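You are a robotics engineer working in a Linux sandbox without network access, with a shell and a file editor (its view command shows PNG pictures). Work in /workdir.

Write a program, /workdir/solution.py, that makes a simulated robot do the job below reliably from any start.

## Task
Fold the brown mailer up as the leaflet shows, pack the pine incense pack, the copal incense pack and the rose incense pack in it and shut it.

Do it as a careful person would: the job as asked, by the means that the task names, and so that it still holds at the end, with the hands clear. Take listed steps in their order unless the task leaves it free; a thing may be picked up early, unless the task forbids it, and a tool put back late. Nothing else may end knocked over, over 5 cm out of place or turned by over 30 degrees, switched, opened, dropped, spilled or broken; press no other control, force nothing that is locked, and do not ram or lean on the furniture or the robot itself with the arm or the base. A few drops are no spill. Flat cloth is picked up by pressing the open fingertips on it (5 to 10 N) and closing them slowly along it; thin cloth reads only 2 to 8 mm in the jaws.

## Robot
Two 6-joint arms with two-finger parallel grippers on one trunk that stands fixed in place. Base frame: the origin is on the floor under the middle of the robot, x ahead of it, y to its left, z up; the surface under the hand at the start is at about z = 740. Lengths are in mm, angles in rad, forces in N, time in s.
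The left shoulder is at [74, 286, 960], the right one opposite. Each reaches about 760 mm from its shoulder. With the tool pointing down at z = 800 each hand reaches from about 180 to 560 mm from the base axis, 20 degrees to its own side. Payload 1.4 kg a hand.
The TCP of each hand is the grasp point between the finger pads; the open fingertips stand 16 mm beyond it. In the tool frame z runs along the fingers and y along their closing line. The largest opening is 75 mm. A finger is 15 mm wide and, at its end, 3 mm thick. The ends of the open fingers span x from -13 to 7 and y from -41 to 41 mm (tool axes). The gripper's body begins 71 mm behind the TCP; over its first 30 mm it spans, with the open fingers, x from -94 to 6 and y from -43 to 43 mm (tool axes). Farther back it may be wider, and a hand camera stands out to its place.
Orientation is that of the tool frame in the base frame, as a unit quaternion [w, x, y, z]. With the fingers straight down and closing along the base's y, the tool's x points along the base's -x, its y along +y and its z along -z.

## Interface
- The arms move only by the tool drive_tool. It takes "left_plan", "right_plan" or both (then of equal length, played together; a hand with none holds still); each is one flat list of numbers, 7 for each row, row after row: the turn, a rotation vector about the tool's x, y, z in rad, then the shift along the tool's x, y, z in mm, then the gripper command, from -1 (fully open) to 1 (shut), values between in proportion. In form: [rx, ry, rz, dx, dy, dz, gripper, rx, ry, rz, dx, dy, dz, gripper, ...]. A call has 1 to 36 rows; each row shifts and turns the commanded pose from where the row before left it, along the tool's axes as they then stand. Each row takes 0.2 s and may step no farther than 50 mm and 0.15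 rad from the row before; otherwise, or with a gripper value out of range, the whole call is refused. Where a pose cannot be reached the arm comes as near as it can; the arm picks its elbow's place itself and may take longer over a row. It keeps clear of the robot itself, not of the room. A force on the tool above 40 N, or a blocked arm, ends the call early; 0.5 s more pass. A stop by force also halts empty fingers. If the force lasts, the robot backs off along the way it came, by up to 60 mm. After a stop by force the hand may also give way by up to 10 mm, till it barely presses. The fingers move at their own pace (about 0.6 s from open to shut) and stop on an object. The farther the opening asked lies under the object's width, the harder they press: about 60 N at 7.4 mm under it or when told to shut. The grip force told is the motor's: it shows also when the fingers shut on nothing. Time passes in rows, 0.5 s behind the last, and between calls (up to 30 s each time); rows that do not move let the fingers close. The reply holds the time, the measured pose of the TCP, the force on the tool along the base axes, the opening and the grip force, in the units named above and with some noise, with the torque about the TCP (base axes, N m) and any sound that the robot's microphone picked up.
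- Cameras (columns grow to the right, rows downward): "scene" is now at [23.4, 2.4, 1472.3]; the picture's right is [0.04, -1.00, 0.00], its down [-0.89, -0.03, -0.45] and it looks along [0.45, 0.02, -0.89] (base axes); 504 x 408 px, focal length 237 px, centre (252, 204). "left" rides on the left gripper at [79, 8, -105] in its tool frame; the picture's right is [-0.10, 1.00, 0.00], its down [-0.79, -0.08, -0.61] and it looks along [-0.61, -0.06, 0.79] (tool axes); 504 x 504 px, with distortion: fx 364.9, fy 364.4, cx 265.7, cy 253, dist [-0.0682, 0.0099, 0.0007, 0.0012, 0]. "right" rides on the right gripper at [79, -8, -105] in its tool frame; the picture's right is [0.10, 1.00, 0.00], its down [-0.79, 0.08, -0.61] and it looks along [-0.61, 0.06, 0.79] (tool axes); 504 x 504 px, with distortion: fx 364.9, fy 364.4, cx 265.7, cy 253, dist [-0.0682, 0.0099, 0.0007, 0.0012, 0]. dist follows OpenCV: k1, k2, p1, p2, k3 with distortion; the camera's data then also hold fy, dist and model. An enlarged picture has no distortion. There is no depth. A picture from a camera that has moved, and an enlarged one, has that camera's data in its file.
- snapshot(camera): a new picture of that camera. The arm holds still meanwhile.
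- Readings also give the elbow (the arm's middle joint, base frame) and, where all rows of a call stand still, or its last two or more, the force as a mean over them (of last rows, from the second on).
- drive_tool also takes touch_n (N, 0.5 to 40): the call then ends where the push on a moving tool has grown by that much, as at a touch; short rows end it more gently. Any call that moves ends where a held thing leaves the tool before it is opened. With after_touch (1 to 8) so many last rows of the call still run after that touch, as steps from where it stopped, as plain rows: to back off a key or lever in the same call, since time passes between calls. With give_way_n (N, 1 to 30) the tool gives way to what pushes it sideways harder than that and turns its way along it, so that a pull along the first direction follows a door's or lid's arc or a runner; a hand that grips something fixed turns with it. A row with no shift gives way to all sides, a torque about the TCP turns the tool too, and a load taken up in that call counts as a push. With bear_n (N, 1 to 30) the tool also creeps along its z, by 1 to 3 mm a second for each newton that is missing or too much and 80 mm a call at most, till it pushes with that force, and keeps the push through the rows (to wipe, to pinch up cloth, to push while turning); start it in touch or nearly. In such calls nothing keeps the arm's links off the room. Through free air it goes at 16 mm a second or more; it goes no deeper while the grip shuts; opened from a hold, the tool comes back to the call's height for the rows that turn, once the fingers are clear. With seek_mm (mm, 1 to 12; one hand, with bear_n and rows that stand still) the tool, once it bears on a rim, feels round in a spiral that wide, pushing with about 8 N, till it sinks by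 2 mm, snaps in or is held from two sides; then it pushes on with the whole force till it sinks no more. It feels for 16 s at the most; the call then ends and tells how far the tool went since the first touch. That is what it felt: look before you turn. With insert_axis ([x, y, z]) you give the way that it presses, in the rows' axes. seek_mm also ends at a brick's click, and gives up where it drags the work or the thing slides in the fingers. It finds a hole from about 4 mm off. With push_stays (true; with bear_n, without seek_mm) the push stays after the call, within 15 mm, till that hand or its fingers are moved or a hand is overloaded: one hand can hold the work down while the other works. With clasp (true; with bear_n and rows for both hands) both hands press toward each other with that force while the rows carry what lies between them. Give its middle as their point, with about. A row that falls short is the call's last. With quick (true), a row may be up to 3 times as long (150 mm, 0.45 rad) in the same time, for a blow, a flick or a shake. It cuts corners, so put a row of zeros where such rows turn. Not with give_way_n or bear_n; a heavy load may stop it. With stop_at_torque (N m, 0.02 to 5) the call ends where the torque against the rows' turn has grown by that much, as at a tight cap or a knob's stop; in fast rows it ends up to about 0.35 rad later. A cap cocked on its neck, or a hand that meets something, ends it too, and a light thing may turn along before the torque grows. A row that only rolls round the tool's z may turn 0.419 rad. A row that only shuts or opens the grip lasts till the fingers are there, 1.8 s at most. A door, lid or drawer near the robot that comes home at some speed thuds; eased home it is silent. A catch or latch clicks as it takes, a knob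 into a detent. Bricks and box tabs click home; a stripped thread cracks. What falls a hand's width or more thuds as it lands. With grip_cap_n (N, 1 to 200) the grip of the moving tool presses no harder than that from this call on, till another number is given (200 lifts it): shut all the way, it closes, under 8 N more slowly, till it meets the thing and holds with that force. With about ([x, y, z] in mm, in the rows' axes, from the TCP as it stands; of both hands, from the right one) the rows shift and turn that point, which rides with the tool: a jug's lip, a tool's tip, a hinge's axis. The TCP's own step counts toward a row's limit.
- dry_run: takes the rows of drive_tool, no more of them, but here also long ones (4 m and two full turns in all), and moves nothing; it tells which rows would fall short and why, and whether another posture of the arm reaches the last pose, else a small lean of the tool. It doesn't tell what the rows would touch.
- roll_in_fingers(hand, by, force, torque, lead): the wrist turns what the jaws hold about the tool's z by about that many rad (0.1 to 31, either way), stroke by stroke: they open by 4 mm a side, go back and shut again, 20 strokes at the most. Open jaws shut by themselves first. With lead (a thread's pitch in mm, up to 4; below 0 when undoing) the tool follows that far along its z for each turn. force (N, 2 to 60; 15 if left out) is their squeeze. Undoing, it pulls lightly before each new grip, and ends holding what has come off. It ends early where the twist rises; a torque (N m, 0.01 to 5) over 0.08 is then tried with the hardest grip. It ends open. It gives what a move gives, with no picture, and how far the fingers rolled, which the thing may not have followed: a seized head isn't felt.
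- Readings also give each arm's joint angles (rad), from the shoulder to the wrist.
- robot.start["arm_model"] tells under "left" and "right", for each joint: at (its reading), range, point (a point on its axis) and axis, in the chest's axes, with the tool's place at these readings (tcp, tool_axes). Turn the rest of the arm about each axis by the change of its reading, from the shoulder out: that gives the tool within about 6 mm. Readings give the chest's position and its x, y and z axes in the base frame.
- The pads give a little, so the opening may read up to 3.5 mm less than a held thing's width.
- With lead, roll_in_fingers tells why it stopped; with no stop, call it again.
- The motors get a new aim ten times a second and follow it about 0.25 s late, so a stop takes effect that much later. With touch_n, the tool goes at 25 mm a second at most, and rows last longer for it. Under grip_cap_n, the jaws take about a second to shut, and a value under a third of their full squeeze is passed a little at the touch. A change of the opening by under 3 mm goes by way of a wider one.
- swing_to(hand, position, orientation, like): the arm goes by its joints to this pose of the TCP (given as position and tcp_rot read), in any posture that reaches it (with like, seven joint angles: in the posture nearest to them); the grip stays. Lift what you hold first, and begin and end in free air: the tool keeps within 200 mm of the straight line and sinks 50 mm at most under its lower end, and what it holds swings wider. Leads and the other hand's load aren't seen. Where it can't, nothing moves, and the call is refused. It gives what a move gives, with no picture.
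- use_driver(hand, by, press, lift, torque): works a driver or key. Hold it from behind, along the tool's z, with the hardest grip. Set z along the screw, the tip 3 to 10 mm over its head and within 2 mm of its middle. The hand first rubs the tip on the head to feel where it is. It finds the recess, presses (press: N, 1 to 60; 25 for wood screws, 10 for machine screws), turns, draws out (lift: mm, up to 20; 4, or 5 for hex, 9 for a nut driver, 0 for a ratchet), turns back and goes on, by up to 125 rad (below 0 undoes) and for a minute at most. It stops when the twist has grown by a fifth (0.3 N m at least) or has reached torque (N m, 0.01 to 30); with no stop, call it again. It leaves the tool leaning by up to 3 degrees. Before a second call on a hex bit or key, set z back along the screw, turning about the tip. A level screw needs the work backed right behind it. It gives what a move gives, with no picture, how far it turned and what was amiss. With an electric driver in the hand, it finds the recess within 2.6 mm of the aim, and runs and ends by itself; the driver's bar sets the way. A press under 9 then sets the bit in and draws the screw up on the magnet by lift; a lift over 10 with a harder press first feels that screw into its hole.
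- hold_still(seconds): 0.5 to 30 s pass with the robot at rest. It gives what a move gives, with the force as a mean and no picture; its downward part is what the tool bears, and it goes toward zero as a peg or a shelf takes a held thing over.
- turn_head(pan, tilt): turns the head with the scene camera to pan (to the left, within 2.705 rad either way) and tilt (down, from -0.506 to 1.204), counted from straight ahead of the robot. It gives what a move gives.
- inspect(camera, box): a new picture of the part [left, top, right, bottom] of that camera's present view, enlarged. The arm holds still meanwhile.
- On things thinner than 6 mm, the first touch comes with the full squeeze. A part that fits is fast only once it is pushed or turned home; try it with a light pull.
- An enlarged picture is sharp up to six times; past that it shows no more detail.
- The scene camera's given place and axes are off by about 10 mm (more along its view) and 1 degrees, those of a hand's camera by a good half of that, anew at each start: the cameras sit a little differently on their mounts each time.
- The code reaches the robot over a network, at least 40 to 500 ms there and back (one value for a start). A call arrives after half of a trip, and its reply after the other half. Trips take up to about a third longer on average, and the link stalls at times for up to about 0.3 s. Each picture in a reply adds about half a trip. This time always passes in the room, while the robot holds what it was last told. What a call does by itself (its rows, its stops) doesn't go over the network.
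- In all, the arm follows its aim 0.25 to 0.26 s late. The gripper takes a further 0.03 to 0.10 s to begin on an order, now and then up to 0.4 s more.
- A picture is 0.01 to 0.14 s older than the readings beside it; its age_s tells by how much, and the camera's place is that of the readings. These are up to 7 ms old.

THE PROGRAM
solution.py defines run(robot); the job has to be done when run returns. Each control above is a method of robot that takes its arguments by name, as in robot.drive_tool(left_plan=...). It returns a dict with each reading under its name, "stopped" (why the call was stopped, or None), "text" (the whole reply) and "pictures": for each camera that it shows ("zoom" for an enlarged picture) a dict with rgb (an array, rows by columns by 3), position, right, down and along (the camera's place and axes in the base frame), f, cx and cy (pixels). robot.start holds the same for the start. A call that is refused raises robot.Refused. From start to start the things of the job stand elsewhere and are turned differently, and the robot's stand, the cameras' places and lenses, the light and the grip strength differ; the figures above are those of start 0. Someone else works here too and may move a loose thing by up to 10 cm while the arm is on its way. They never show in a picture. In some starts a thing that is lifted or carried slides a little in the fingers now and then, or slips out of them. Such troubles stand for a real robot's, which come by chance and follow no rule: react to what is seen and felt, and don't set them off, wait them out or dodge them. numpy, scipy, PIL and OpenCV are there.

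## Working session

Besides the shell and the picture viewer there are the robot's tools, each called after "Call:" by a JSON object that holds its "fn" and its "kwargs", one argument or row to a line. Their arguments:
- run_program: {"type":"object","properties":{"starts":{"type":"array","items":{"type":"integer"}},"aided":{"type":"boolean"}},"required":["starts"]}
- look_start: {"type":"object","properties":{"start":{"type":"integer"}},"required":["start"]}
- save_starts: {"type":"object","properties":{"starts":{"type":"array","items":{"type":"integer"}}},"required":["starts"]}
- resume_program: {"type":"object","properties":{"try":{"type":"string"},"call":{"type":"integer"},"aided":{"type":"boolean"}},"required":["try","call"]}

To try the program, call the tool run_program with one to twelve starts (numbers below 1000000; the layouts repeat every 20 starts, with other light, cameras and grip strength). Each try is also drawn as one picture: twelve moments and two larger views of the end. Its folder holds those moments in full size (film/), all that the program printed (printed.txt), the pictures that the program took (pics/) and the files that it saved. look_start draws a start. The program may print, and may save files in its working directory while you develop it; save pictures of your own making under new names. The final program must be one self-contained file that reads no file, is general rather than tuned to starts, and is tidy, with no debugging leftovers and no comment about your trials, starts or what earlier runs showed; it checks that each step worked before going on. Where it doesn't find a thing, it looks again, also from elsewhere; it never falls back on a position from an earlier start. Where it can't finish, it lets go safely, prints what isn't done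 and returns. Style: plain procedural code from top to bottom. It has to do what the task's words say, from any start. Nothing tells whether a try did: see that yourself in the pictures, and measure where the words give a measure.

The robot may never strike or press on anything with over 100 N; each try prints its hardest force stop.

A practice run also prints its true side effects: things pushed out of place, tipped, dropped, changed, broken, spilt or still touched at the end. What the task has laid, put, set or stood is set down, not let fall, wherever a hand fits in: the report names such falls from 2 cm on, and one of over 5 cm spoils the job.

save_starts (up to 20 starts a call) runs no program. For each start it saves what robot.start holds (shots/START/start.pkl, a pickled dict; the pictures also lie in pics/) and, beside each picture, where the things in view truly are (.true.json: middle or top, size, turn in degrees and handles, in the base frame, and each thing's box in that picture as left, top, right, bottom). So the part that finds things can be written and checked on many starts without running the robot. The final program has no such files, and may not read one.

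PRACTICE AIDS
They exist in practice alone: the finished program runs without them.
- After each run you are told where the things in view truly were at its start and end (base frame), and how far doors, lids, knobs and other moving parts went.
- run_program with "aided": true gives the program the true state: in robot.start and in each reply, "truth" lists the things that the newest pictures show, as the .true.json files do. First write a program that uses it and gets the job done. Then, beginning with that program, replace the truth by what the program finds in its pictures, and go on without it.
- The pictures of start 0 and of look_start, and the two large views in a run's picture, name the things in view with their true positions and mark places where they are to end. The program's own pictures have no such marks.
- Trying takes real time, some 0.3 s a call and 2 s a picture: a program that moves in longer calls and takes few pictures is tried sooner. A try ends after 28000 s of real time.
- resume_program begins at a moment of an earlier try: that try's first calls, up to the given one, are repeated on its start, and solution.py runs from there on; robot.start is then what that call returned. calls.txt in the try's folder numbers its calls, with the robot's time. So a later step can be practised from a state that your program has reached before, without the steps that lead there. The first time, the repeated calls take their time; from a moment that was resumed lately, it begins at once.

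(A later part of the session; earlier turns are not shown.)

```bash
cd /workdir && cat src/f_fold.py src/e_track.py
```

```text
# ---------------------------------------------------------------- folding: shared means
# Places and directions are written for the left side and mirrored for the right.

CREASE_STIFFNESS = 0.064
PINCH_PRESS = 24.0
HOLD_PRESS = 24.0


def mirrored(side, point):
    return vec(*point) * (1, SIDE[side], 1)


def mirrored_axes(side, R):
    return frame(mirrored(side, R[:, 2]), mirrored(side, R[:, 0]))


def leaning(side, lean, towards, camera):
    """Tool axes of a hand that leans from upright towards a compass direction (0: the lid, 90: its own side),
    with the camera towards another."""
    return frame(-mirrored(side, (sin(lean) * cos(towards), sin(lean) * sin(towards), cos(lean))),
                 mirrored(side, (cos(camera), sin(camera), 0)))


def box_goal(rig, tip, R, gap=0.0, force=NO_FORCE):
    spin = rz(rig["box"][2])
    return in_room(rig["box"], tip), spin @ R, gap, spin @ force


def tip_in_box(rig, hand):
    return in_box(rig["box"], tip_pose(rig, hand)[0])


def set_after(angle):
    """The angle to which a crease springs back from a fold."""
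    return float(np.clip(0.66 * angle - 12, 0, 71))


def crease_moment(name, rest, angle):
    """What it takes (N mm) to hold a crease that rests at one angle at another."""
    _, crease, outward, outline = PANELS[name]
    ends = [p @ vec(outward[1], outward[0]) for p in np.array(outline) if abs((p - crease) @ outward) < 0.1]
    return CREASE_STIFFNESS * np.ptp(ends) * max(angle - max(rest, set_after(angle)), 0)


def above(goal, height):
    """The same pose without force, drawn back along the fingers until it is this high over the table."""
    tip, R, gap, _ = goal
    return tip - R[:, 2] * (TABLE + height - tip[2]) / -R[2, 2], R, gap, NO_FORCE


def lifted(goal, height):
    return vec(*goal[0][:2], TABLE + height), goal[1], goal[2], NO_FORCE


def hold_down(rig, hand, point, R, press=HOLD_PRESS, hover=14):
    """Pin the mailer to the table with shut fingertips."""
    goal = box_goal(rig, (*point, CARD + 3), R)
    travel(rig, **{hand: lifted(goal, min(110, rig["goal"][hand][0][2] - TABLE))})
    drive(rig, **{hand: [lifted(goal, hover)]})
    settle(rig, hand)
    rig["hold"] = hand, goal, press
    drive(rig, 70, **{hand: [goal, holding(rig, NO_FORCE)]})


def holding(rig, push):
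    """The holding hand's goal while the other hand pushes the mailer with this force."""
    _, (tip, R, gap, _), press = rig["hold"]
    return tip, R, gap, vec(-0.7 * push[0], -0.7 * push[1], -press)


def drive_held(rig, speed, hand, path, **options):
    return drive(rig, speed, **options, **{hand: path, rig["hold"][0]: [holding(rig, goal[3]) for goal in path]})


def let_go(rig, height=110, gap=0.0):
    hand, goal, _ = rig.pop("hold")
    free = goal[0], goal[1], gap, NO_FORCE
    drive(rig, 150, **{hand: [goal, free, lifted(free, max(20, goal[0][2] - TABLE)), lifted(free, height)]})


def stand_aside(rig):
    """Both hands go out of the head camera's way, turning only once they are past the lid."""
    near = {hand: 170 - s * in_box(rig["box"], rig["goal"][hand][0])[1] for hand, s in SIDE.items()}
    if max(near.values()) > 40 and rig["folds"]["back"] > 70:
        drive(rig, 220, **{hand: [moved(rig, hand, rig["goal"][hand], (0, max(way, 0), 0))] for hand, way in near.items()})
    travel(rig, **{hand: (vec(330, rig["box"][1] / 2 + 340 * s, 900), rx(-20 * s) @ DOWN, rig["goal"][hand][2], NO_FORCE)
                   for hand, s in SIDE.items()})


def drag(rig, target, within=(5, 12, 3), hand=None, R=None):
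    """Slide the mailer to a place (x, y, turn) with two open fingertips on its floor."""
    for _ in range(4):
        start = rig["box"]
        if (abs(target - start) < within).all():
            return
        hand = hand or ("left" if start[1] + target[1] > 0 else "right")

        def tips(box, press=0):
            return box_goal({"box": box}, (0, 0, CARD + 2), leaning(hand, 12, 90, 90) if R is None else R, 66.0, vec(0, 0, -press))

        def place():
            tip, R = tip_pose(rig, hand)
            return vec(*tip[:2], np.degrees(np.arctan2(R[1, 0], R[0, 0])))

        travel(rig, **{hand: lifted(tips(start), 120)})
        drive(rig, 160, **{hand: [lifted(tips(start), 16)]})
        drive(rig, 70, **{hand: [tips(start), tips(start, 11)]})
        first, aim = place(), start
        for _ in range(4):
            left = target - rig["box"]
            if (abs(left) < np.multiply(within, 0.4)).all():
                break
            aim = aim + left + 4 * np.r_[unit(left[:2] + 1e-6), 0]
            drive(rig, 70, **{hand: [tips(aim, 11)]})
            rig["box"] = start + place() - first
        drive(rig, 140, **{hand: [tips(rig["box"], 8), tips(rig["box"]), lifted(tips(rig["box"]), 120)]})
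        stand_aside(rig)
        locate(rig)
    raise Failed("the mailer could not be moved into reach")


def pinch_up(rig, side, edge, outward, camera, roll, squeeze):
    """Raise a flat flap: one fingertip pins its crease, the other pinches its edge, and the hand rolls.

    Gives the angle at which the flap then rests, or None if it has slipped."""
    out = vec(*outward, 0)

    def rolled(angle, gap, press, rise=0):
        spin = turn(np.cross(out, (0, 0, 1)), angle)
        inner = vec(*edge, CARD + rise) - out * (71.5 if angle < 0 else 68)
        return box_goal(rig, mirrored(side, inner + spin @ out * (gap or 66) / 2),
                        mirrored_axes(side, spin @ frame((0, 0, -1), (*camera, 0))), gap, vec(0, 0, -press))

    over = rolled(-2.5, 75.0, 0)
    travel(rig, **{side: above(over, 60)})
    drive(rig, **{side: [above(over, 9)]})
    settle(rig, side)
    drive(rig, 70, **{side: [over, rolled(-2.5, 75.0, PINCH_PRESS)]})
    angles, gaps = np.linspace(4, roll, 7), [grip(rig, side, 0.0, squeeze)]
    for part in (angles[:3], angles[3:]):
        drive(rig, 55, **{side: [rolled(a, 0.0, PINCH_PRESS) for a in part]})
        gaps.append(rig["read"][side + "_opening"])
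        if gaps[-1] < 59:
            break
    DEBUG("   pinch gaps", gaps); PEEK(rig, side)
    rest = set_after(part[-1])
    drive(rig, 140, **{side: [rolled((part[-1] + rest) / 2, 0.0, PINCH_PRESS), rolled(rest, 0.0, 10)]})
    grip(rig, side, 75.0)
    last = rolled(rest, 75.0, 0, 2)
    drive(rig, 140, **{side: [last, above(last, 100)]})
    return rest if gaps[-1] >= 59 else None


def push_goal(rig, folds, name, spot, R, moment, lever, riding=(0, 0), clear=0.0):
    """Where shut fingertips push a panel at a flat spot, and with what force.

    While the panel lies flatter than riding[1] degrees its edge, at spot, rides on the fingers riding[0] behind their tips."""
    outward, normal = panel_directions(folds, name)
    back, face = panel_directions(dict(folds, **{name: max(folds[name], riding[1])}), name)
    stand_off = CARD / 2 + clear + 6.3 * abs(face @ R[:, 0]) + 2.7 * abs(face @ R[:, 1])
    tip = on_panel(folds, name, (*spot, CARD / 2)) - riding[0] * back - stand_off * face
    return box_goal(rig, tip, R, 0.0, 0.7 * moment / lever * normal)


def push_fold(rig, hand, name, goal_at, target):
    """Push a panel round to the target angle and ease it back; goal_at gives the hand's goal for an angle and a moment."""
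    rest = rig["folds"][name]
    path = [goal_at(a, crease_moment(name, rest, a)) for a in np.linspace(rest, target, int((target - rest) / 12) + 2)]
    drive_held(rig, 90, hand, path)
    goal, normal = path[-1], unit(path[-1][0] - goal_at(target - 2, crease_moment(name, rest, target))[0])
    for _ in range(3):
        short = (goal[0] - tip_pose(rig, hand)[0]) @ normal
        DEBUG("   push", name, "short %.1f" % short, "miss", in_box(rig["box"], goal[0]) - tip_in_box(rig, hand), rig["read"][hand + "_force"], goal[3])
        if short < 3:
            break
        goal = (*goal[:3], goal[3] + normal * min(0.3 * short, 3))
        drive_held(rig, 90, hand, [goal])
    PEEK(rig, hand)
    rest = max(rest, set_after(target))
    angles = np.linspace(target, rest - 7, int((target - rest) / 15) + 2)[1:]
    drive_held(rig, 160, hand, [goal_at(a, 0.6 * crease_moment(name, rest, a)) for a in angles])
    rig["folds"][name] = rest


def moved(rig, side, goal, step):
    """A goal without force, shifted by a step in the mailer's axes."""
    return goal[0] + rz(rig["box"][2]) @ mirrored(side, step), goal[1], goal[2], NO_FORCE


# ---------------------------------------------------------------- folding the tray

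def lift(rig, side, name, *pinch):
    for _ in range(3):
        rest = pinch_up(rig, side, *pinch)
        if rest:
            rig["folds"][name] = rest
            return
        if "hold" not in rig:
            stand_aside(rig)
            locate(rig)
    raise Failed("the %s wall could not be raised" % name)


def lift_strip(rig, side):
    lift(rig, side, side + " inner", (-24, 260), (0, 1), (-1, 0), 48, 10)


def lift_front(rig, side):
    lift(rig, side, "front", (-118.5, 50), (-1, 0), (0, 1), 40, 14)


def lid_corner_goal(rig, side, angle, moment):
    """Shut fingertips under the lid's far corner, where there is most room, as it carries the back wall along."""
    folds = dict(rig["folds"], back=angle, lid=moment * 0.4 / 13)
    return push_goal(rig, folds, "lid", (211, 84 * SIDE[side]), leaning(side, np.interp(angle, (6, 28), (58, 76)), 100, 190),
                     moment, 160, clear=np.interp(angle, (25, 80), (7, 2)))


def reach_under_lid(rig, side, angle):
    start = lid_corner_goal(rig, side, angle, 0)
    outside = moved(rig, side, start, (-7, 42, 2))
    travel(rig, **{side: lifted(outside, max(110, outside[0][2] - TABLE))})
    drive(rig, 160, **{side: [moved(rig, side, outside, (0, 0, 10))]})
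    settle(rig, side)
    drive(rig, 100, **{side: [outside, start]})


def push_lid_up(rig, side, target):
    push_fold(rig, side, "back", lambda angle, moment: lid_corner_goal(rig, side, angle, moment), target)
    drive(rig, 200, **{side: [moved(rig, side, rig["goal"][side], (0, 110, 0))]})


def lift_back(rig, side):
    """Pressing the raised front wall flat tips the blank, so that the other hand gets under the lid."""
    other = OTHER[side]
    hold_down(rig, other, (-90, -20 * SIDE[side]), leaning(other, 24, 70, 100), 8, 28)
    reach_under_lid(rig, side, 6)
    let_go(rig, 40)
    hold_down(rig, other, (2, 0), leaning(other, 29, 157, 90), 21, 20)
    rig["folds"]["back"] = 6.0
    push_lid_up(rig, side, 102)


def push_front(rig, side, target):
    """One push on the front wall from outside, as deep under its edge as the fingers get."""
    depth = min(71 * sin(rig["folds"]["front"]) - 3, 23)

    def goal_at(angle, moment):
        R = mirrored_axes(side, rx(-22) @ ry(-14) @ rz(-90) @ DOWN)
        return push_goal(rig, dict(rig["folds"], front=angle), "front", (-118.5, 32 * SIDE[side]), R, moment,
                         71 - depth * (angle > 64), (depth, 64))

    outside = moved(rig, side, goal_at(rig["folds"]["front"], 0), (-8 - 0.45 * depth, 0, 0))
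    travel(rig, **{side: lifted(outside, 100)})
    drive(rig, 140, **{side: [moved(rig, side, outside, (0, 0, 14))]})
    settle(rig, side)
    drive(rig, 80, **{side: [outside]})
    push_fold(rig, side, "front", goal_at, target)
    outside = moved(rig, side, rig["goal"][side], (-10, 0, 0))
    drive(rig, 200, **{side: [outside, lifted(outside, 100)]})


def push_ear(rig, side, wall, target):
    """Turn an ear in, from under its edge."""
    name, end = "%s %s ear" % (side, wall), {"front": -1, "back": 1}[wall]
    R = leaning(side, 46, 109, 160) if wall == "back" else leaning(side, 38, 82, 186)

    def goal_at(angle, moment):
        return push_goal(rig, dict(rig["folds"], **{name: angle}), name, (end * 89, 153 * SIDE[side]), R, moment,
                         43 - 16 * (angle > 50), (16, 50))

    start = goal_at(rig["folds"][name], 0)
    outside = moved(rig, side, start, (0, 26, 0))
    travel(rig, **{side: lifted(outside, 110)})
    drive(rig, 160, **{side: [outside]})
    settle(rig, side)
    drive(rig, 90, **{side: [start]})
    push_fold(rig, side, name, goal_at, target)
    outside = moved(rig, side, rig["goal"][side], (0, 22, 5))
    drive(rig, 200, **{side: [outside, above(outside, 110)]})


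# The roll of a side wall: the folds of outer wall, top and inner wall; how far from its crease one fingertip touches
# the inner wall; the hand's lean and opening; the force that it exerts (inwards, upwards).
ROLL = np.array([
    (0, 0, 8, 51, 36, 0, 0, 0), (12, 4, 22, 48, 40, 0, 0.3, 0.6), (30, 8, 36, 48, 47, 20, 0.8, 0.7),
    (46, 9, 40, 52, 53, 75, 1.2, 0.3), (62, 10, 45, 55, 55, 75, 1.5, -0.5), (74, 14, 56, 56, 48, 75, 1.2, -1.5),
    (80, 20, 72, 56, 33, 68, 1.3, -2.8), (83, 26, 86, 55, 26, 59, 1.3, -3.2), (85, 32, 100, 53, 15, 46, 1, -3),
    (88, 42, 113, 50, 3, 28, 0, -1), (90, 70, 107, 48, 0, 12, 0, 0)])


def roll_goal(rig, side, outer, top, inner, reach, lean, gap, inwards, upwards):
    folds = dict(rig["folds"], **{side + " outer": outer, side + " top": top, side + " inner": inner})
    R = rx(-lean * SIDE[side]) @ DOWN
    touch = on_panel(folds, side + " inner", (-31, (191.1 + reach) * SIDE[side], -2.5 * (outer + top + inner < 140)))
    return box_goal(rig, touch + R[:, 1] * SIDE[side] * gap / 2, R, gap, mirrored(side, (0, -inwards, upwards))), folds


def roll_side(rig, side):
    """Raise the outer wall and roll the inner one over the ears until its tab clicks into the floor."""
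    path = [roll_goal(rig, side, *row)[0] for row in ROLL]
    outside = moved(rig, side, lifted(path[0], 7), (0, 28, 0))
    travel(rig, **{side: lifted(outside, 70)})
    drive(rig, 140, **{side: [lifted(outside, 14)]})
    settle(rig, side)
    drive(rig, 70, **{side: [outside, path[0]]})
    drive_held(rig, 70, side, path[1:])
    DEBUG("   roll miss", in_box(rig["box"], path[-1][0]) - tip_in_box(rig, side), live(rig))

    def seated(height, gap, press, tilt=14):
        return box_goal(rig, mirrored(side, (-32, 110, height)), ry(tilt) @ DOWN, gap, vec(0, 0, -press))

    clicks = rig["clicks"]
    drive_held(rig, 70, side, [seated(26, 8.8, 0), seated(7, 8.8, 10)])
    for press in (20, 26, 31):
        drive_held(rig, 60, side, [seated(7, 8.8, press)], pause=1)
        DEBUG("   press", press, tip_in_box(rig, side), rig["read"][side + "_force"], live(rig))
        if rig["clicks"] > clicks:
            break
    rig["folds"].update({"%s %s" % (side, name): 90.0 for name in ("outer", "top", "inner", "front ear", "back ear")})
    drive_held(rig, 120, side, [seated(12, 8.8, 0), seated(16, 26, 0), seated(40, 26, 0, 0), seated(110, 26, 0, -10)])


def square_front(rig, side):
    """Shut the jaws on the leaning front wall, so that its ears snap under the side walls' tops; they keep hold of it."""
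    def goal_at(inner, gap, press=0, twist=0):
        R = frame((0, 0, -1), mirrored(side, (0, 1, 0)))
        return box_goal(rig, (inner - gap / 2, 20 * SIDE[side], CARD + 2), R, gap, vec(-twist, 0, -press))

    over = goal_at(-36, 72.0)
    travel(rig, **{side: lifted(over, 100)})
    settle(rig, side)
    drive(rig, 110, **{side: [over, goal_at(-36, 72.0, 8)]})
    drive(rig, 35, cap=200, **{side: [goal_at(-42, 40.0, 12, 1), goal_at(-45, 22.0, 18, 2)]})
    for twist, press in ((5, 25), (8, 29), (11, 32), (13, 32)):
        drive(rig, 45, pause=2, **{side: [goal_at(-47.5, 0.0, press, twist)]})
        tilt = np.degrees(np.arcsin((tip_pose(rig, side)[1][:, 2] @ rz(rig["box"][2]))[0]))
        DEBUG("   square", twist, "tilt %.1f" % tilt, tip_in_box(rig, side), rig["read"][side + "_force"], rig["read"][side + "_ft_torque"], rig["read"][side + "_opening"], live(rig))
        if tilt < 3 and rig["read"][side + "_opening"] < 5:
            break
    rig["folds"]["front"] = 90.0
    drive(rig, 100, pause=1, **{side: [goal_at(-47.5, 0.0, 14)]})
    tip, R = tip_pose(rig, side)
    spin = np.degrees(rotvec(R @ rig["goal"][side][1].T)[2])
    rig["box"] = vec(*(tip + rz(spin) @ (in_room(rig["box"], (0, 0, 0)) - rig["goal"][side][0]))[:2], rig["box"][2] + spin)
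    DEBUG("   box", rig["box"], live(rig))
    rig["hold"] = side, goal_at(-47.5, 0.0), 20


def square_back(rig, side):
    """Push the back wall upright until its ears catch under the side walls' tops."""
    def goal_at(angle, force):
        R = leaning(side, 71, np.interp(angle, (40, 90), (106, 84)), 182)
        return push_goal(rig, dict(rig["folds"], back=angle), "back", (106, 93 * SIDE[side]), R, force / 0.7, 1)

    start = goal_at(rig["folds"]["back"] - 7, 0)
    outside = moved(rig, side, start, (-20, 95, 25))
    travel(rig, **{side: lifted(outside, 150)})
    drive(rig, 160, **{side: [outside]})
    settle(rig, side)
    drive(rig, 120, **{side: [start]})
    drive_held(rig, 90, side, [goal_at(angle, 4) for angle in np.linspace(rig["folds"]["back"], 72, 4)]); PEEK(rig, 0)
    for force in (3, 6, 9, 12):
        drive_held(rig, 90, side, [goal_at(92, force)])
        DEBUG("   square", force, in_box(rig["box"], rig["goal"][side][0]) - tip_in_box(rig, side), rig["read"][side + "_force"], tip_in_box(rig, OTHER[side]), live(rig))
    drive_held(rig, 160, side, [goal_at(82, 0)])
    rig["folds"]["back"] = 89.0
    drive(rig, 200, **{side: [moved(rig, side, rig["goal"][side], (8, 95, 25))]})


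def carry(rig, side, target):
    """Take the tray by a side wall and set it down at a place (x, y, turn)."""
    def wall(box, height, gap):
        return box_goal({"box": box}, mirrored(side, (-12, 110, height)), ry(-16) @ DOWN, gap)

    start = rig["box"]
    travel(rig, **{side: wall(start, 115, 40.0)})
    settle(rig, side)
    drive(rig, 120, **{side: [wall(start, 36, 40.0)]})
    DEBUG("   wall", grip(rig, side, 0.0, 20))
    drive(rig, 110, **{side: [wall(start + (target - start) * share, 42, 0.0) for share in np.linspace(0, 1, 7)]
                       + [wall(target, 34, 0.0)]})
    settle(rig, side)
    rig["box"] = np.array(target, float)
    drive(rig, 140, cap=200, **{side: [wall(target, 36, 36.0), wall(target, 115, 36.0)]})


# ---------------------------------------------------------------- following the mailer as it is folded

def rim_points(step=6.0):
    """For each panel, flat points along its outline (which runs clockwise) and their outward directions."""
    rims = {}
    for name, (_, _, _, outline) in PANELS.items():
        corners, points, outward = np.array(outline, float), [], []
        for a, b in zip(corners, np.roll(corners, -1, 0)):
            length = np.linalg.norm(b - a)
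            tx, ty = (b - a) / length
            for s in np.arange(4, length - 3.9, step):
                points.append((*(a + vec(tx, ty) * s), CARD / 2))
                outward.append((-ty, tx, 0))
        rims[name] = np.array(points), np.array(outward)
    return rims


RIMS = rim_points()


def shadow_of(view, box, folds):
    """The pixels that the mailer covers."""
    mask = np.zeros(view["light"].shape, np.uint8)
    for name, (R, t) in placings(folds).items():
        outline = np.array(PANELS[name][3])
        for z in (0, CARD):
            corners = project(view, in_room(box, np.c_[outline, np.full(len(outline), z)] @ R.T + t))
            cv2.fillPoly(mask, [np.round(16 * corners).astype(np.int32)], 1, shift=4)
    return mask


def skyline_edges(view, box, folds, reach):
    """Where the mailer's outline meets the table in a picture: for each panel its flat points, their pixels and normals."""
    mask, kinds, edges = shadow_of(view, box, folds).astype(np.float32), card_map(view), {}
    steps = np.arange(-reach - 5, reach + 5.1, 0.5)
    for name, (R, t) in placings(folds).items():
        flat, outward = RIMS[name]

        def pixels(points):
            return project(view, in_room(box, points @ R.T + t))

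        at = pixels(flat)
        along = unit(pixels(flat + np.cross((0, 0, 1), outward)) - at + 1e-9)
        across = pixels(flat + outward) - at
        across = unit(across - along * (across * along).sum(1, keepdims=True) + 1e-9)
        flat = flat + np.sign(((pixels(flat + (0, 0, 1)) - at) * across).sum(1))[:, None] * (0, 0, CARD / 2)
        at = pixels(flat)
        line = at[:, None] + across[:, None] * steps[None, :, None]
        red, kind = sample(view["red"], line), sample(kinds, line, 0)
        fits = np.where((kind[:, 3:-17] > 0.5) & (kind[:, 20:] < -0.5), np.nan_to_num(red[:, 8:-12] - red[:, 12:-8]), 0)
        found = (fits.max(1) > 0.08) & (sum(sample(mask, at + k * across, 1) for k in (3, 6, 9)) < 0.3)
        edges[name] = flat[found], (at + across * steps[10:-10][fits.argmax(1), None])[found], across[found]
    return edges


def skyline_misses(view, box, folds, edges):
    return np.concatenate([edge_misses(view, box, (edges[name][0] @ R.T + t, *edges[name][1:]))
                           for name, (R, t) in placings(folds).items()])


def fit_mailer(view, box, folds, unsure):
    """The mailer's place and the folds that best explain a picture, and the share of the picture's card that they miss."""
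    kinds = np.where(card_map(view) > 0, 1, np.where(view["light"] > 4.2, -1, card_map(view)))
    names = list(unsure) + [name for name in folds if name not in unsure and name != "floor"]
    start = np.r_[box, [folds[name] for name in names]]

    def state(x):
        return x[:3], dict(folds, **dict(zip(names, x[3:])))

    def overlap(x):
        return kinds[shadow_of(view, *state(x)) > 0].sum() - 1.5 * abs(x - start).sum()

    x, steps = start, np.eye(len(start))
    for scale in (1, 0.5, 0.25, 0.25):
        for k in range(3 + len(unsure)):
            tries = np.arange(-3, 4) * (8, 8, 3)[k] if k < 3 else np.arange(-5, 6) * 12
            x = max((x + steps[k] * scale * move for move in tries), key=overlap)
    spread = np.r_[100, 100, 100, [15] * len(unsure), [2] * (len(names) - len(unsure))]
    for reach in (10, 6, 3):
        edges, before = skyline_edges(view, *state(x), reach), np.where(spread > 2, x, start)
        x = least_squares(lambda x: np.r_[skyline_misses(view, *state(x[1:]), edges) + x[0], (x[1:] - before) / spread, 3 * x[0]],
                          np.r_[0, x], loss="soft_l1", f_scale=reach / 6, max_nfev=6).x[1:]
    inside = cv2.erode(shadow_of(view, *state(x)), np.ones((5, 5), np.uint8)) > 0
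    return *state(x), (kinds[inside] < 0).mean()


def locate(rig, *unsure):
    """Measure the place of the partly folded mailer anew, and the folds named."""
    view = look_down(rig, in_room(rig["box"], (30, 0, 40)), 310)
    box, folds, missed = fit_mailer(view, rig["box"], rig["folds"], unsure)
    DEBUG("   locate", box - rig["box"], {name: round(folds[name], 1) for name in unsure}, "missed %.3f" % missed); KEEP(rig, view, unsure)
    rig["box"] = box
    rig["folds"].update({name: folds[name] for name in unsure})
```

```bash
cd /workdir && cat src/b_see.py src/d_cal.py src/dev.py e.py
```

```text
# ---------------------------------------------------------------- pictures

def view_of(picture):
    """A picture as a camera (place p, axes R, lens) with its brightness and colour maps."""
    rgb = picture["rgb"].astype(np.float32)
    soft = np.log(cv2.GaussianBlur(rgb, (0, 0), 1.2) + 4)
    red, warm = soft[..., 0] - soft[..., 1], soft[..., 0] - soft[..., 2]
    brown = (warm > np.percentile(warm, 88)) & (soft[..., 0] > 3.5)
    return {"p": np.array(picture["position"], float),
            "R": np.c_[picture["right"], picture["down"], picture["along"]],
            "f": vec(picture["f"], picture.get("fy", picture["f"])),
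            "c": vec(picture["cx"], picture["cy"]) - 0.5,
            "dist": picture.get("dist", np.zeros(5)),
            "rgb": picture["rgb"],
            "light": np.log(cv2.GaussianBlur(rgb[..., 0], (0, 0), 0.6) + 25),
            "red": red - np.median(red[brown]),
            "warm": warm - np.median(warm[brown])}


def project(view, points):
    d = (points - view["p"]) @ view["R"]
    depth = np.maximum(d[..., 2], 1.0)
    x, y = np.clip(d[..., 0] / depth, -1.5, 1.5), np.clip(d[..., 1] / depth, -1.5, 1.5)
    k1, k2, p1, p2 = view["dist"][:4]
    r = x * x + y * y
    k = 1 + k1 * r + k2 * r * r
    bent = np.stack([x * k + 2 * p1 * x * y + p2 * (r + 2 * x * x),
                     y * k + p1 * (r + 2 * y * y) + 2 * p2 * x * y], -1)
    return bent * view["f"] + view["c"]


def rays(view, pixels):
    lens = np.array([[view["f"][0], 0, view["c"][0]], [0, view["f"][1], view["c"][1]], [0, 0, 1]])
    flat = cv2.undistortPoints(np.asarray(pixels, float).reshape(-1, 1, 2), lens, np.asarray(view["dist"], float))[:, 0]
    return np.c_[flat, np.ones(len(flat))] @ view["R"].T


def on_plane(view, pixels, z):
    d = rays(view, pixels)
    return view["p"] + d * ((z - view["p"][2]) / d[:, 2:])


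def sample(image, pixels, outside=np.nan):
    return map_coordinates(image, [pixels[..., 1], pixels[..., 0]], order=1, cval=outside)


def shifted(view, x):
    """The view with its camera turned by x[:3] and moved by x[3:]."""
    return dict(view, R=rot(x[:3]) @ view["R"], p=view["p"] + x[3:6])


def card_map(view):
    """+1 where a pixel is card brown, -1 where it is table green, 0 elsewhere."""
    card = (view["red"] > -0.12) & (view["warm"] > -0.2)
    return card.astype(np.float32) - (view["red"] < -0.29)


# ---------------------------------------------------------------- the mailer
# Box axes: x from the front wall to the lid, y to the left, z up, origin under the floor's middle.
# A panel is (parent, a point of its crease, its direction away from the crease, its outline), all as laid flat.

CARD = 3.0


def mailer_panels():
    def whole(half):
        return half + [(x, -y) for x, y in half[::-1]]

    panels = {
        "floor": (None, (0, 0), (1, 0), whole([(-47.5, 113.3), (47.5, 113.3)])),
        "front": ("floor", (-47.5, 0), (-1, 0), whole([(-107.5, 2), (-118.5, 11), (-118.5, 110), (-47.5, 110)])),
        "back": ("floor", (47.5, 0), (1, 0), whole([(47.5, 110), (118.7, 110)])),
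        "lid": ("back", (118.7, 0), (1, 0), whole([(118.7, 102), (210.6, 102)])),
        "tuck": ("lid", (210.6, 0), (1, 0), whole([(210.6, 97.5), (255, 97), (265, 94.3), (272.5, 87), (275.5, 77)]))}
    ear = [(51.5, 110), (51.5, 149.5), (55, 153), (101.5, 153), (116, 128), (116.5, 110)]
    wing = [(121.5, 102), (121.5, 110), (124.5, 117), (132.5, 133.5), (144.5, 149.5), (160, 164), (182, 164), (203.5, 102)]
    for side, s in SIDE.items():
        for name, parent, crease, outline in (
                ("front ear", "front", 110, [(-x, y) for x, y in ear[::-1]]),
                ("back ear", "back", 110, ear),
                ("wing", "lid", 102, wing),
                ("outer", "floor", 113.3, [(-49, 113.3), (-49, 184.4), (49, 184.4), (49, 113.3)]),
                ("top", side + " outer", 184.4, [(-49, 184.4), (-49, 191.1), (49, 191.1), (49, 184.4)]),
                ("inner", side + " top", 191.1, [(-44.8, 191.1), (-42, 260), (42, 260), (44.8, 191.1)])):
            panels[side + " " + name] = (parent, (0, s * crease), (0, s), [(x, s * y) for x, y in outline[::s]])
    return panels


PANELS = mailer_panels()
FLAT = dict.fromkeys(PANELS, 0.0)


def placings(folds):
    """For each panel, the turn and shift that take it from its flat place to where the folds (degrees) put it."""
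    placed = {"floor": (np.eye(3), np.zeros(3))}
    for name, (parent, crease, outward, _) in PANELS.items():
        if parent:
            R, t = placed[parent]
            step, crease = rot(np.radians(folds[name]) * vec(outward[1], -outward[0], 0)), vec(*crease, CARD / 2)
            placed[name] = R @ step, t + R @ (crease - step @ crease)
    return placed


def placing(folds, name):
    return placings(folds)[name]


def on_panel(folds, name, flat_points):
    R, t = placing(folds, name)
    return np.asarray(flat_points, float) @ R.T + t


def panel_directions(folds, name):
    """A panel's direction away from its crease, and the way that it moves as it is folded further."""
    R, _ = placing(folds, name)
    return R @ (*PANELS[name][2], 0), R[:, 2]


HALF_OUTLINE = np.array([
    (-118.5, 11), (-118.5, 110), (-116.5, 110), (-116, 128), (-101.5, 153), (-55, 153), (-51.5, 149.5),
    (-49, 155), (-49, 184.4), (-44.8, 184.4), (-42, 260), (42, 260), (44.8, 184.4), (49, 184.4), (49, 155),
    (51.5, 149.5), (55, 153), (101.5, 153), (116, 128), (116.5, 110), (121.5, 110), (124.5, 117),
    (132.5, 133.5), (144.5, 149.5), (160, 164), (182, 164), (203.5, 102), (210.6, 102), (210.6, 97.5),
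    (255, 97), (265, 94.3), (272.5, 87), (275.5, 77), (275.5, 0)])


def outline_points(step=5.0):
    """Points on the top edge of the flat blank, and their outward normals."""
    points, normals = [], []
    for a, b in zip(HALF_OUTLINE[:-1], HALF_OUTLINE[1:]):
        length = np.linalg.norm(b - a)
        tx, ty = (b - a) / length
        for s in np.arange(3, length - 2.9, step) if length > 9 else ():
            x, y = a + vec(tx, ty) * s
            if y < 259 or abs(x) > 13:
                points += [(x, y, CARD), (x, -y, CARD)]
                normals += [(-ty, tx, 0), (-ty, -tx, 0)]
    return np.array(points), np.array(normals)


def in_room(box, points):
    """Box coordinates to the room's, for a box at (x, y, turn)."""
    return np.asarray(points, float) @ rz(box[2]).T + (box[0], box[1], TABLE)


def in_box(box, points):
    return (np.asarray(points, float) - (box[0], box[1], TABLE)) @ rz(box[2])


def outline_edges(view, box, reach):
    """Where the blank's outline meets the table in the picture: points, pixels and normals."""
    local, outward = outline_points()
    points, outward = in_room(box, local), outward @ rz(box[2]).T
    at = project(view, points)
    along = unit(project(view, points + np.cross((0, 0, 1), outward)) - at + 1e-9)
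    across = project(view, points + outward) - at
    across = unit(across - along * (across * along).sum(1, keepdims=True) + 1e-9)
    steps = np.arange(-reach - 5, reach + 5.1, 0.5)
    line = at[:, None] + across[:, None] * steps[None, :, None]
    light, kind = np.exp(sample(view["light"], line)), sample(card_map(view), line, 0)
    drop = np.nan_to_num(light[:, 9:-11] - light[:, 11:-9])
    fits = np.where((kind[:, 3:-17] > 0.5) & (kind[:, 20:] < -0.5), drop, 0)
    rows, best = np.arange(len(at)), fits.argmax(1)
    found = (fits[rows, best] > 6) & (best > 0) & (best < drop.shape[1] - 1)
    best = np.clip(best, 1, drop.shape[1] - 2)
    a, b, c = drop[rows, best - 1], drop[rows, best], drop[rows, best + 1]
    offset = steps[10:-10][best] + 0.5 * np.clip(0.5 * (a - c) / np.minimum(a - 2 * b + c, -1e-6), -1, 1)
    return local[found], (at + across * offset[:, None])[found], across[found]


def edge_misses(view, box, edges):
    local, pixels, across = edges
    return ((project(view, in_room(box, local)) - pixels) * across).sum(1)


def outline_score(view, kinds, box, margin=7):
    local, outward = outline_points(12)
    inner, outer = in_room(box, local - margin * outward), in_room(box, local + margin * outward)
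    return (sample(kinds, project(view, inner), 0) - sample(kinds, project(view, outer), 0)).mean() / 2


def search_blank(view):
    """Rough place of the flat blank in a view from above, and how well it matches."""
    xs, ys = np.arange(0, 900, 4.0), np.arange(-600, 600, 4.0)
    grid = np.stack(np.broadcast_arrays(xs[None], ys[:, None], TABLE), -1)
    kinds = sample(card_map(view), project(view, grid), 0).astype(np.float32)
    whole = np.r_[HALF_OUTLINE, HALF_OUTLINE[::-1] * (1, -1)]
    best = (-1, None)
    for degrees in range(-50, 51, 2):
        shape = np.zeros((161, 161), np.uint8)
        cv2.fillPoly(shape, [np.round(whole @ rz(degrees)[:2, :2].T / 4 + 80).astype(np.int32)], 1)
        rim = cv2.dilate(shape, np.ones((9, 9), np.uint8)) - shape
        core = shape - cv2.erode(shape, np.ones((9, 9), np.uint8))
        match = cv2.filter2D(kinds, -1, (core / core.sum() - rim / rim.sum()).astype(np.float32) / 2,
                             borderType=cv2.BORDER_CONSTANT)
        row, column = np.unravel_index(match.argmax(), match.shape)
        if match[row, column] > best[0]:
            best = (match[row, column], vec(xs[column], ys[row], degrees))
    return best


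def fit_blank(view, box, reaches=(12, 6, 3)):
    """Place of the flat blank seen by a camera whose pose is known, and the number of matching points."""
    for reach in reaches:
        edges = outline_edges(view, box, reach)
        if len(edges[0]) < 20:
            return box, 0
        box = least_squares(lambda b: edge_misses(view, b, edges), box, loss="cauchy", f_scale=reach / 5).x
    return box, int((abs(edge_misses(view, box, edges)) < 1).sum())


def fit_camera(view, box, rough):
    """Edges of the blank in a view whose camera pose is uncertain; None if they don't match."""
    x = np.zeros(6)
    if rough:
        local, outward = outline_points(10)
        pair = in_room(box, np.stack([local - 6 * outward, local + 6 * outward]))
        kinds, best = card_map(view), -np.inf
        moves = np.stack(np.meshgrid(*[np.arange(-72, 73, 4.0)] * 2), -1).reshape(-1, 1, 1, 2)
        for roll in np.radians(np.arange(-10, 11, 2.5)):
            seen = sample(kinds, project(shifted(view, np.r_[view["R"][:, 2] * roll, 0, 0, 0]), pair) + moves, 0)
            score = (seen[:, 0] - seen[:, 1]).sum(1)
            if score.max() > best:
                best, (du, dv) = score.max(), moves[score.argmax(), 0, 0] / view["f"]
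                x[:3] = view["R"] @ (0.9 * dv, -0.9 * du, roll)
    for reach in (16, 10, 5, 3, 3):
        edges = outline_edges(shifted(view, x), box, reach)
        if len(edges[0]) < 40:
            return None
        x = least_squares(lambda x: np.r_[edge_misses(shifted(view, x), box, edges), x[:3] * 3 * reach, x[3:] * reach / 60],
                          x, loss="cauchy", f_scale=reach / 6, x_scale=[0.01] * 3 + [3] * 3).x
    close = abs(edge_misses(shifted(view, x), box, edges)) < 1
    return (x, tuple(part[close] for part in edges)) if close.sum() >= 40 and close.mean() > 0.7 else None

# ---------------------------------------------------------------- finding the blank, calibrating on it

def find_blank(rig):
    """The flat blank's place; the head camera's own pose is corrected on it."""
    _, box = search_blank(view_of(rig["robot"].snapshot(camera="scene")["pictures"]["scene"]))
    rig["scene"] = np.zeros(6)
    wide = look_down(rig, in_room(box, (70, 0, 0)), 330)
    box, _ = fit_blank(wide, box, (20, 12, 8))
    views = [wide] + [look_down(rig, in_room(box, at), 150) for at in ((0, 150, 0), (0, -150, 0), (170, 0, 0))]
    x = np.zeros(6)
    for reach in (14, 7, 3, 3):
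        edges = [outline_edges(shifted(view, x), box, reach) for view in views]
        x = least_squares(lambda x: np.concatenate([edge_misses(shifted(v, x), box, e) for v, e in zip(views, edges)]),
                          x, loss="cauchy", f_scale=reach / 6, x_scale=[0.01] * 3 + [3] * 3).x
    rig["scene"] = x
    return box


def calibration_poses(hand, box, count):
    """Varied hand poses whose camera looks at the blank, in an order that is quick to go through."""
    rng, poses = np.random.default_rng(0), []
    for _ in range(20000):
        R = rot(rng.uniform(-1, 1, 3) * (0.8, 0.8, 0)) @ rz(rng.uniform(-110, 110)) @ DOWN
        tip = vec(rng.uniform(240, 470), box[1] / 2 + SIDE[hand] * rng.uniform(-120, 240), TABLE + rng.uniform(60, 130))
        camera, sight = tip + R @ (79, 0, -121), R @ unit((-0.45, 0, 0.89))
        if sight[2] > -0.65 or camera[2] < TABLE + 180 or (tip + R @ (-94, 0, -87))[0] > 540:
            continue
        spot = in_box(box, camera + sight * (TABLE - camera[2]) / sight[2])
        if np.hypot(spot[0] - 40, spot[1]) < 130 and room_margin(tip, R) > 35 and reach_margin(hand, tip - R @ TIP, R) > 0.15:
            poses.append((tip, R, 75.0, NO_FORCE))
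        if len(poses) == count:
            break
    order = [park_pose(hand)]
    while poses:
        order.append(poses.pop(int(np.argmin([rows_needed(order[-1], pose, 220) for pose in poses]))))
    return order[1:]


def calibrate(rig, hand, box):
    """Measure an arm's errors by looking at the blank from many poses."""
    sightings, cal = [], np.zeros(22)
    rig["cal"][hand] = cal
    restart_from_here(rig, hand, 75.0)
    for pose in calibration_poses(hand, box, 13):
        travel(rig, pause=1, **{hand: pose})
        read = view_of(rig["robot"].snapshot(camera=hand)["pictures"][hand])
        view = true_view(hand, cal, read)
        found = fit_camera(view, box, len(sightings) < 4)
        if found:
            sightings.append((read, *sighting(view, box, found[1], found[0])))
            if len(sightings) in (1, 2, 4, 7):
                cal, _ = fit_arm(hand, cal, sightings)
    travel(rig, **{hand: park_pose(hand)})
    if len(sightings) < 7:
        return False
    rig["cal"][hand], misses = fit_arm(hand, cal, sightings, fingertip_pixels([s[0] for s in sightings]))
    rig["goal"][hand] = (*tip_pose(rig, hand), 75.0, NO_FORCE)
    DEBUG(hand, len(sightings), "rms %.2f" % misses.std(), np.degrees(rig["cal"][hand][:6]), misses[-4:])
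    return misses.std() < 2.5


def centre_on_arms(rig):
    """Shift the room's axes so that the robot stands where it says it does."""
    shift = (rig["cal"]["left"][13:15] + rig["cal"]["right"][13:15]) / 2
    rig["box"][:2] -= shift
    rig["scene"][3:5] -= shift
    for hand in SIDE:
        rig["cal"][hand][13:15] -= shift
        restart_from_here(rig, hand, 75.0)


def survey(rig):
    """Find the blank and calibrate both arms; again if the blank has been moved meanwhile."""
    travel(rig, **{hand: park_pose(hand) for hand in SIDE})
    for _ in range(3):
        box = find_blank(rig)
        done = all(calibrate(rig, hand, box) for hand in SIDE)
        again, matches = fit_blank(look_down(rig, in_room(box, (70, 0, 0)), 330), box, (6, 3))
        DEBUG("box", box, again, matches, rig["read"]["time"])
        if done and matches > 100 and abs(again - box).max() < 1.5:
            rig["box"] = box
            return centre_on_arms(rig)
    raise Failed("the blank could not be measured")

import pickle, os
from PIL import Image
np.set_printoptions(precision=1, suppress=True, linewidth=200)
DEBUG = print
START = {}
def key_of(robot): return "%.1f_%.1f_%.1f" % tuple(robot.start["pictures"]["scene"]["position"])
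def cached(robot):
    rig = new_rig(robot); import glob
    old, _ = pickle.load(open("/workdir/state/cal_" + key_of(robot) + ".pkl", "rb"))
    for k in ("cal", "scene", "box"): rig[k] = old[k]
    centre_on_arms(rig); RIG[0] = rig
    return rig
def resumed(robot, start, box, **folds):
    rig = new_rig(type("S", (), {"start": pickle.load(open("/workdir/shots/%d/start.pkl" % start, "rb"))}))
    key = key_of(rig["robot"]); rig["robot"] = robot; rig["read"] = robot.hold_still(seconds=0.5)
    old, _ = pickle.load(open("/workdir/state/cal_" + key + ".pkl", "rb"))
    for k in ("cal", "scene", "box"): rig[k] = old[k]
    centre_on_arms(rig); RIG[0] = rig; rig["box"] = vec(*box); rig["folds"].update({k.replace("_", " "): v for k, v in folds.items()})
    for h in SIDE: restart_from_here(rig, h, rig["read"][h + "_opening"])
    return rig
LONG = {"front wall": "front", "back wall": "back", "lid": "lid", "tuck flap": "tuck"}
for _s in ("left", "right"):
    for _n, _k in (("front ear", "front ear"), ("back ear", "back ear"), ("outer wall", "outer"), ("wall top", "top"), ("inner wall", "inner"), ("lid wing", "wing")):
        LONG[_s + " " + _n] = _s + " " + _k
def take(rig, T):
    for n, t in T.items():
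        if "now" in t and n[13:] in LONG: rig["folds"][LONG[n[13:]]] = t["now"]
def live(rig):
    T = {t["name"]: t for t in rig["read"].get("truth", [])}; m = T.get("brown mailer")
    return " ".join("%s=%.1f" % (SHORT[n[13:]], t["now"]) for n, t in sorted(T.items()) if "now" in t and n[13:] in SHORT and abs(t["now"]) > 0.6) + (" | %.0f %.0f %.0f yaw %.0f tilt %.0f" % (*m["centre"], m["yaw"], m["tilt"]) if m else "")
def PEEK(rig, hand): print("      live", live(rig))
def learn(rig): take(rig, {t["name"]: t for t in rig["read"].get("truth", [])})
def focus(rig, at, half=120): truth(rig, "focus", at=at, half=half)
def sync(rig, tag=""):
    take(rig, truth(rig, "%s %.0fs" % (tag, rig["read"]["time"]), half=200))
    import json, glob; TRUE.append((tag, rig["box"].copy(), dict(rig["folds"]), rig["scene"].copy())); pickle.dump(TRUE, open("true.pkl", "wb"))
TRUE = []
def save(rig, name, **extra):
    pickle.dump(({k: v for k, v in rig.items() if k != "robot"}, extra), open(name + ".pkl", "wb"))
def load(robot, path):
    rig, extra = pickle.load(open("/workdir/runs/" + path + ".pkl", "rb"))
    rig["robot"] = robot; RIG[0] = rig; rig.setdefault("clicks", 0)
    if "goal" not in rig: rig["goal"] = {h: park_pose(h) for h in SIDE}
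    if "box" in extra: rig["box"] = extra["box"]
    return rig, extra
SHORT = {"front wall": "F", "back wall": "B", "lid": "LID", "tuck flap": "TUCK"}
for _s in ("left", "right"):
    for _n, _k in (("front ear", "fe"), ("back ear", "be"), ("outer wall", "o"), ("wall top", "t"), ("inner wall", "i"), ("lid wing", "w")):
        SHORT[_s + " " + _n] = _s[0].upper() + _k
def truth(rig, tag="", cams=("scene",), at=None, half=260):
    T = {}
    for c in cams:
        if c == "scene":
            whole = shifted(rig["head"], rig["scene"])
            centre = in_room(rig["box"], (30, 0, 40) if at is None else at)
            x, y = project(whole, centre)
            w = half * whole["f"][0] / ((centre - whole["p"]) @ whole["R"][:, 2])
            r = rig["robot"].inspect(camera="scene", box=[int(x - w), int(y - 0.81 * w), int(x + w), int(y + 0.81 * w)])
        else:
            r = rig["robot"].snapshot(camera=c)
        for t in r.get("truth", []): T[t["name"]] = t
    o = " ".join("%s=%.1f" % (SHORT[n[13:]], t["now"]) for n, t in sorted(T.items()) if "now" in t and n[13:] in SHORT and abs(t["now"]) > 0.6)
    m = T.get("brown mailer")
    print(tag, "|", o, "|", "%.0f %.0f %.0f yaw %.0f tilt %.0f" % (*m["centre"], m["yaw"], m["tilt"]) if m else "")
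    return T
def state(rig, h, tag=""):
    p, R = tip_pose(rig, h)
    print(tag, h, "aim", in_box(rig["box"], rig["goal"][h][0]), "at", in_box(rig["box"], p), "F", rig["read"][h + "_force"], "gap", rig["read"][h + "_opening"], rig["read"]["stopped"] or "", rig["read"].get("sound", ""))
def bp(rig, p, R, gap=0.0, F=(0, 0, 0)):
    return in_room(rig["box"], p), rz(rig["box"][2]) @ R, gap, rz(rig["box"][2]) @ F
LOG = []
_drive = drive
STRICT = [True]
def drive(rig, *a, **k):
    ok = _drive(rig, *a, **k)
    known = ("time", "left_", "right_", "chest", "head", "left joints", "right joints", "stops so far")
    for line in rig["read"]["text"].split("\n"):
        if not line.startswith(known): print("   !!", line[:170])
    if not ok and STRICT[0]:
        state(rig, "left"); state(rig, "right"); sync(rig, "abort"); raise Failed("drive")
    return ok

def swing(rig, h, g): return travel(rig, **{h: g})
def fg(rig, p, R, gap, side, F=(0, 0, 0)):
    return bp(rig, vec(*p) - R @ (0, side * gap / 2, 0), R, gap, F)

def fstate(rig, h, side, tag=""):
    p, R = tip_pose(rig, h); g = rig["goal"][h]
    print(tag, h[0], "aim", in_box(rig["box"], g[0] + g[1] @ (0, side * g[2] / 2, 0)), "at", in_box(rig["box"], p + R @ (0, side * g[2] / 2, 0)), "F", rig["read"][h + "_force"], "gap", rig["read"][h + "_opening"], rig["read"]["stopped"] or "", end=" ")


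class Spy:
    def __init__(s, robot): s.r = robot; s.log = []
    def __getattr__(s, n): return getattr(s.r, n)
    def drive_tool(s, **k):
        r = s.r.drive_tool(**k); rig = RIG[0]
        s.log.append((k, {n: v for n, v in r.items() if n not in ("pictures", "truth")}, dict(rig["aim"]), dict(rig["goal"]))); return r
RIG = [None]
def run(robot):
    robot = Spy(robot)
    try: main(robot)
    except Exception as e:
        import traceback; print("EXC", repr(e), [(f.name, f.lineno) for f in traceback.extract_tb(e.__traceback__)][1:5])
    pickle.dump(robot.log, open("log.pkl", "wb"))

def which(robot):
    import glob
    for f in glob.glob("/workdir/shots/*/start.pkl"):
        if np.allclose(pickle.load(open(f, "rb"))["pictures"]["scene"]["position"], robot.start["pictures"]["scene"]["position"]): return int(f.split("/")[-2])

KEPT = []
def KEEP(rig, view, unsure):
    KEPT.append((rig["read"]["time"], {k: view[k] for k in ("p", "R", "f", "c", "dist", "rgb")}, rig["box"].copy(), dict(rig["folds"]), unsure, rig["read"].get("truth"))); pickle.dump(KEPT, open("kept.pkl", "wb"))
T={s+"_"+n:90 for s in SIDE for n in ("outer","top","inner","front_ear","back_ear")}
def main(robot):
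    rig = resumed(robot, 3, (376, -4.6, -1.2), front=49, back=76, left_wing=-8, **T)
    def check(tag, *unsure):
        stand_aside(rig); locate(rig, *unsure); print(tag, "%.0fs" % rig["read"]["time"], end=" "); rig["read"] = robot.hold_still(seconds=0.5); PEEK(rig, 0)
        save(rig, tag)
    focus(rig, (0, 0, 40), 130)
    square_front(rig, "right")
    square_back(rig, "left")
    let_go(rig, gap=26.0)
    check("sq", "back", "lid")
```

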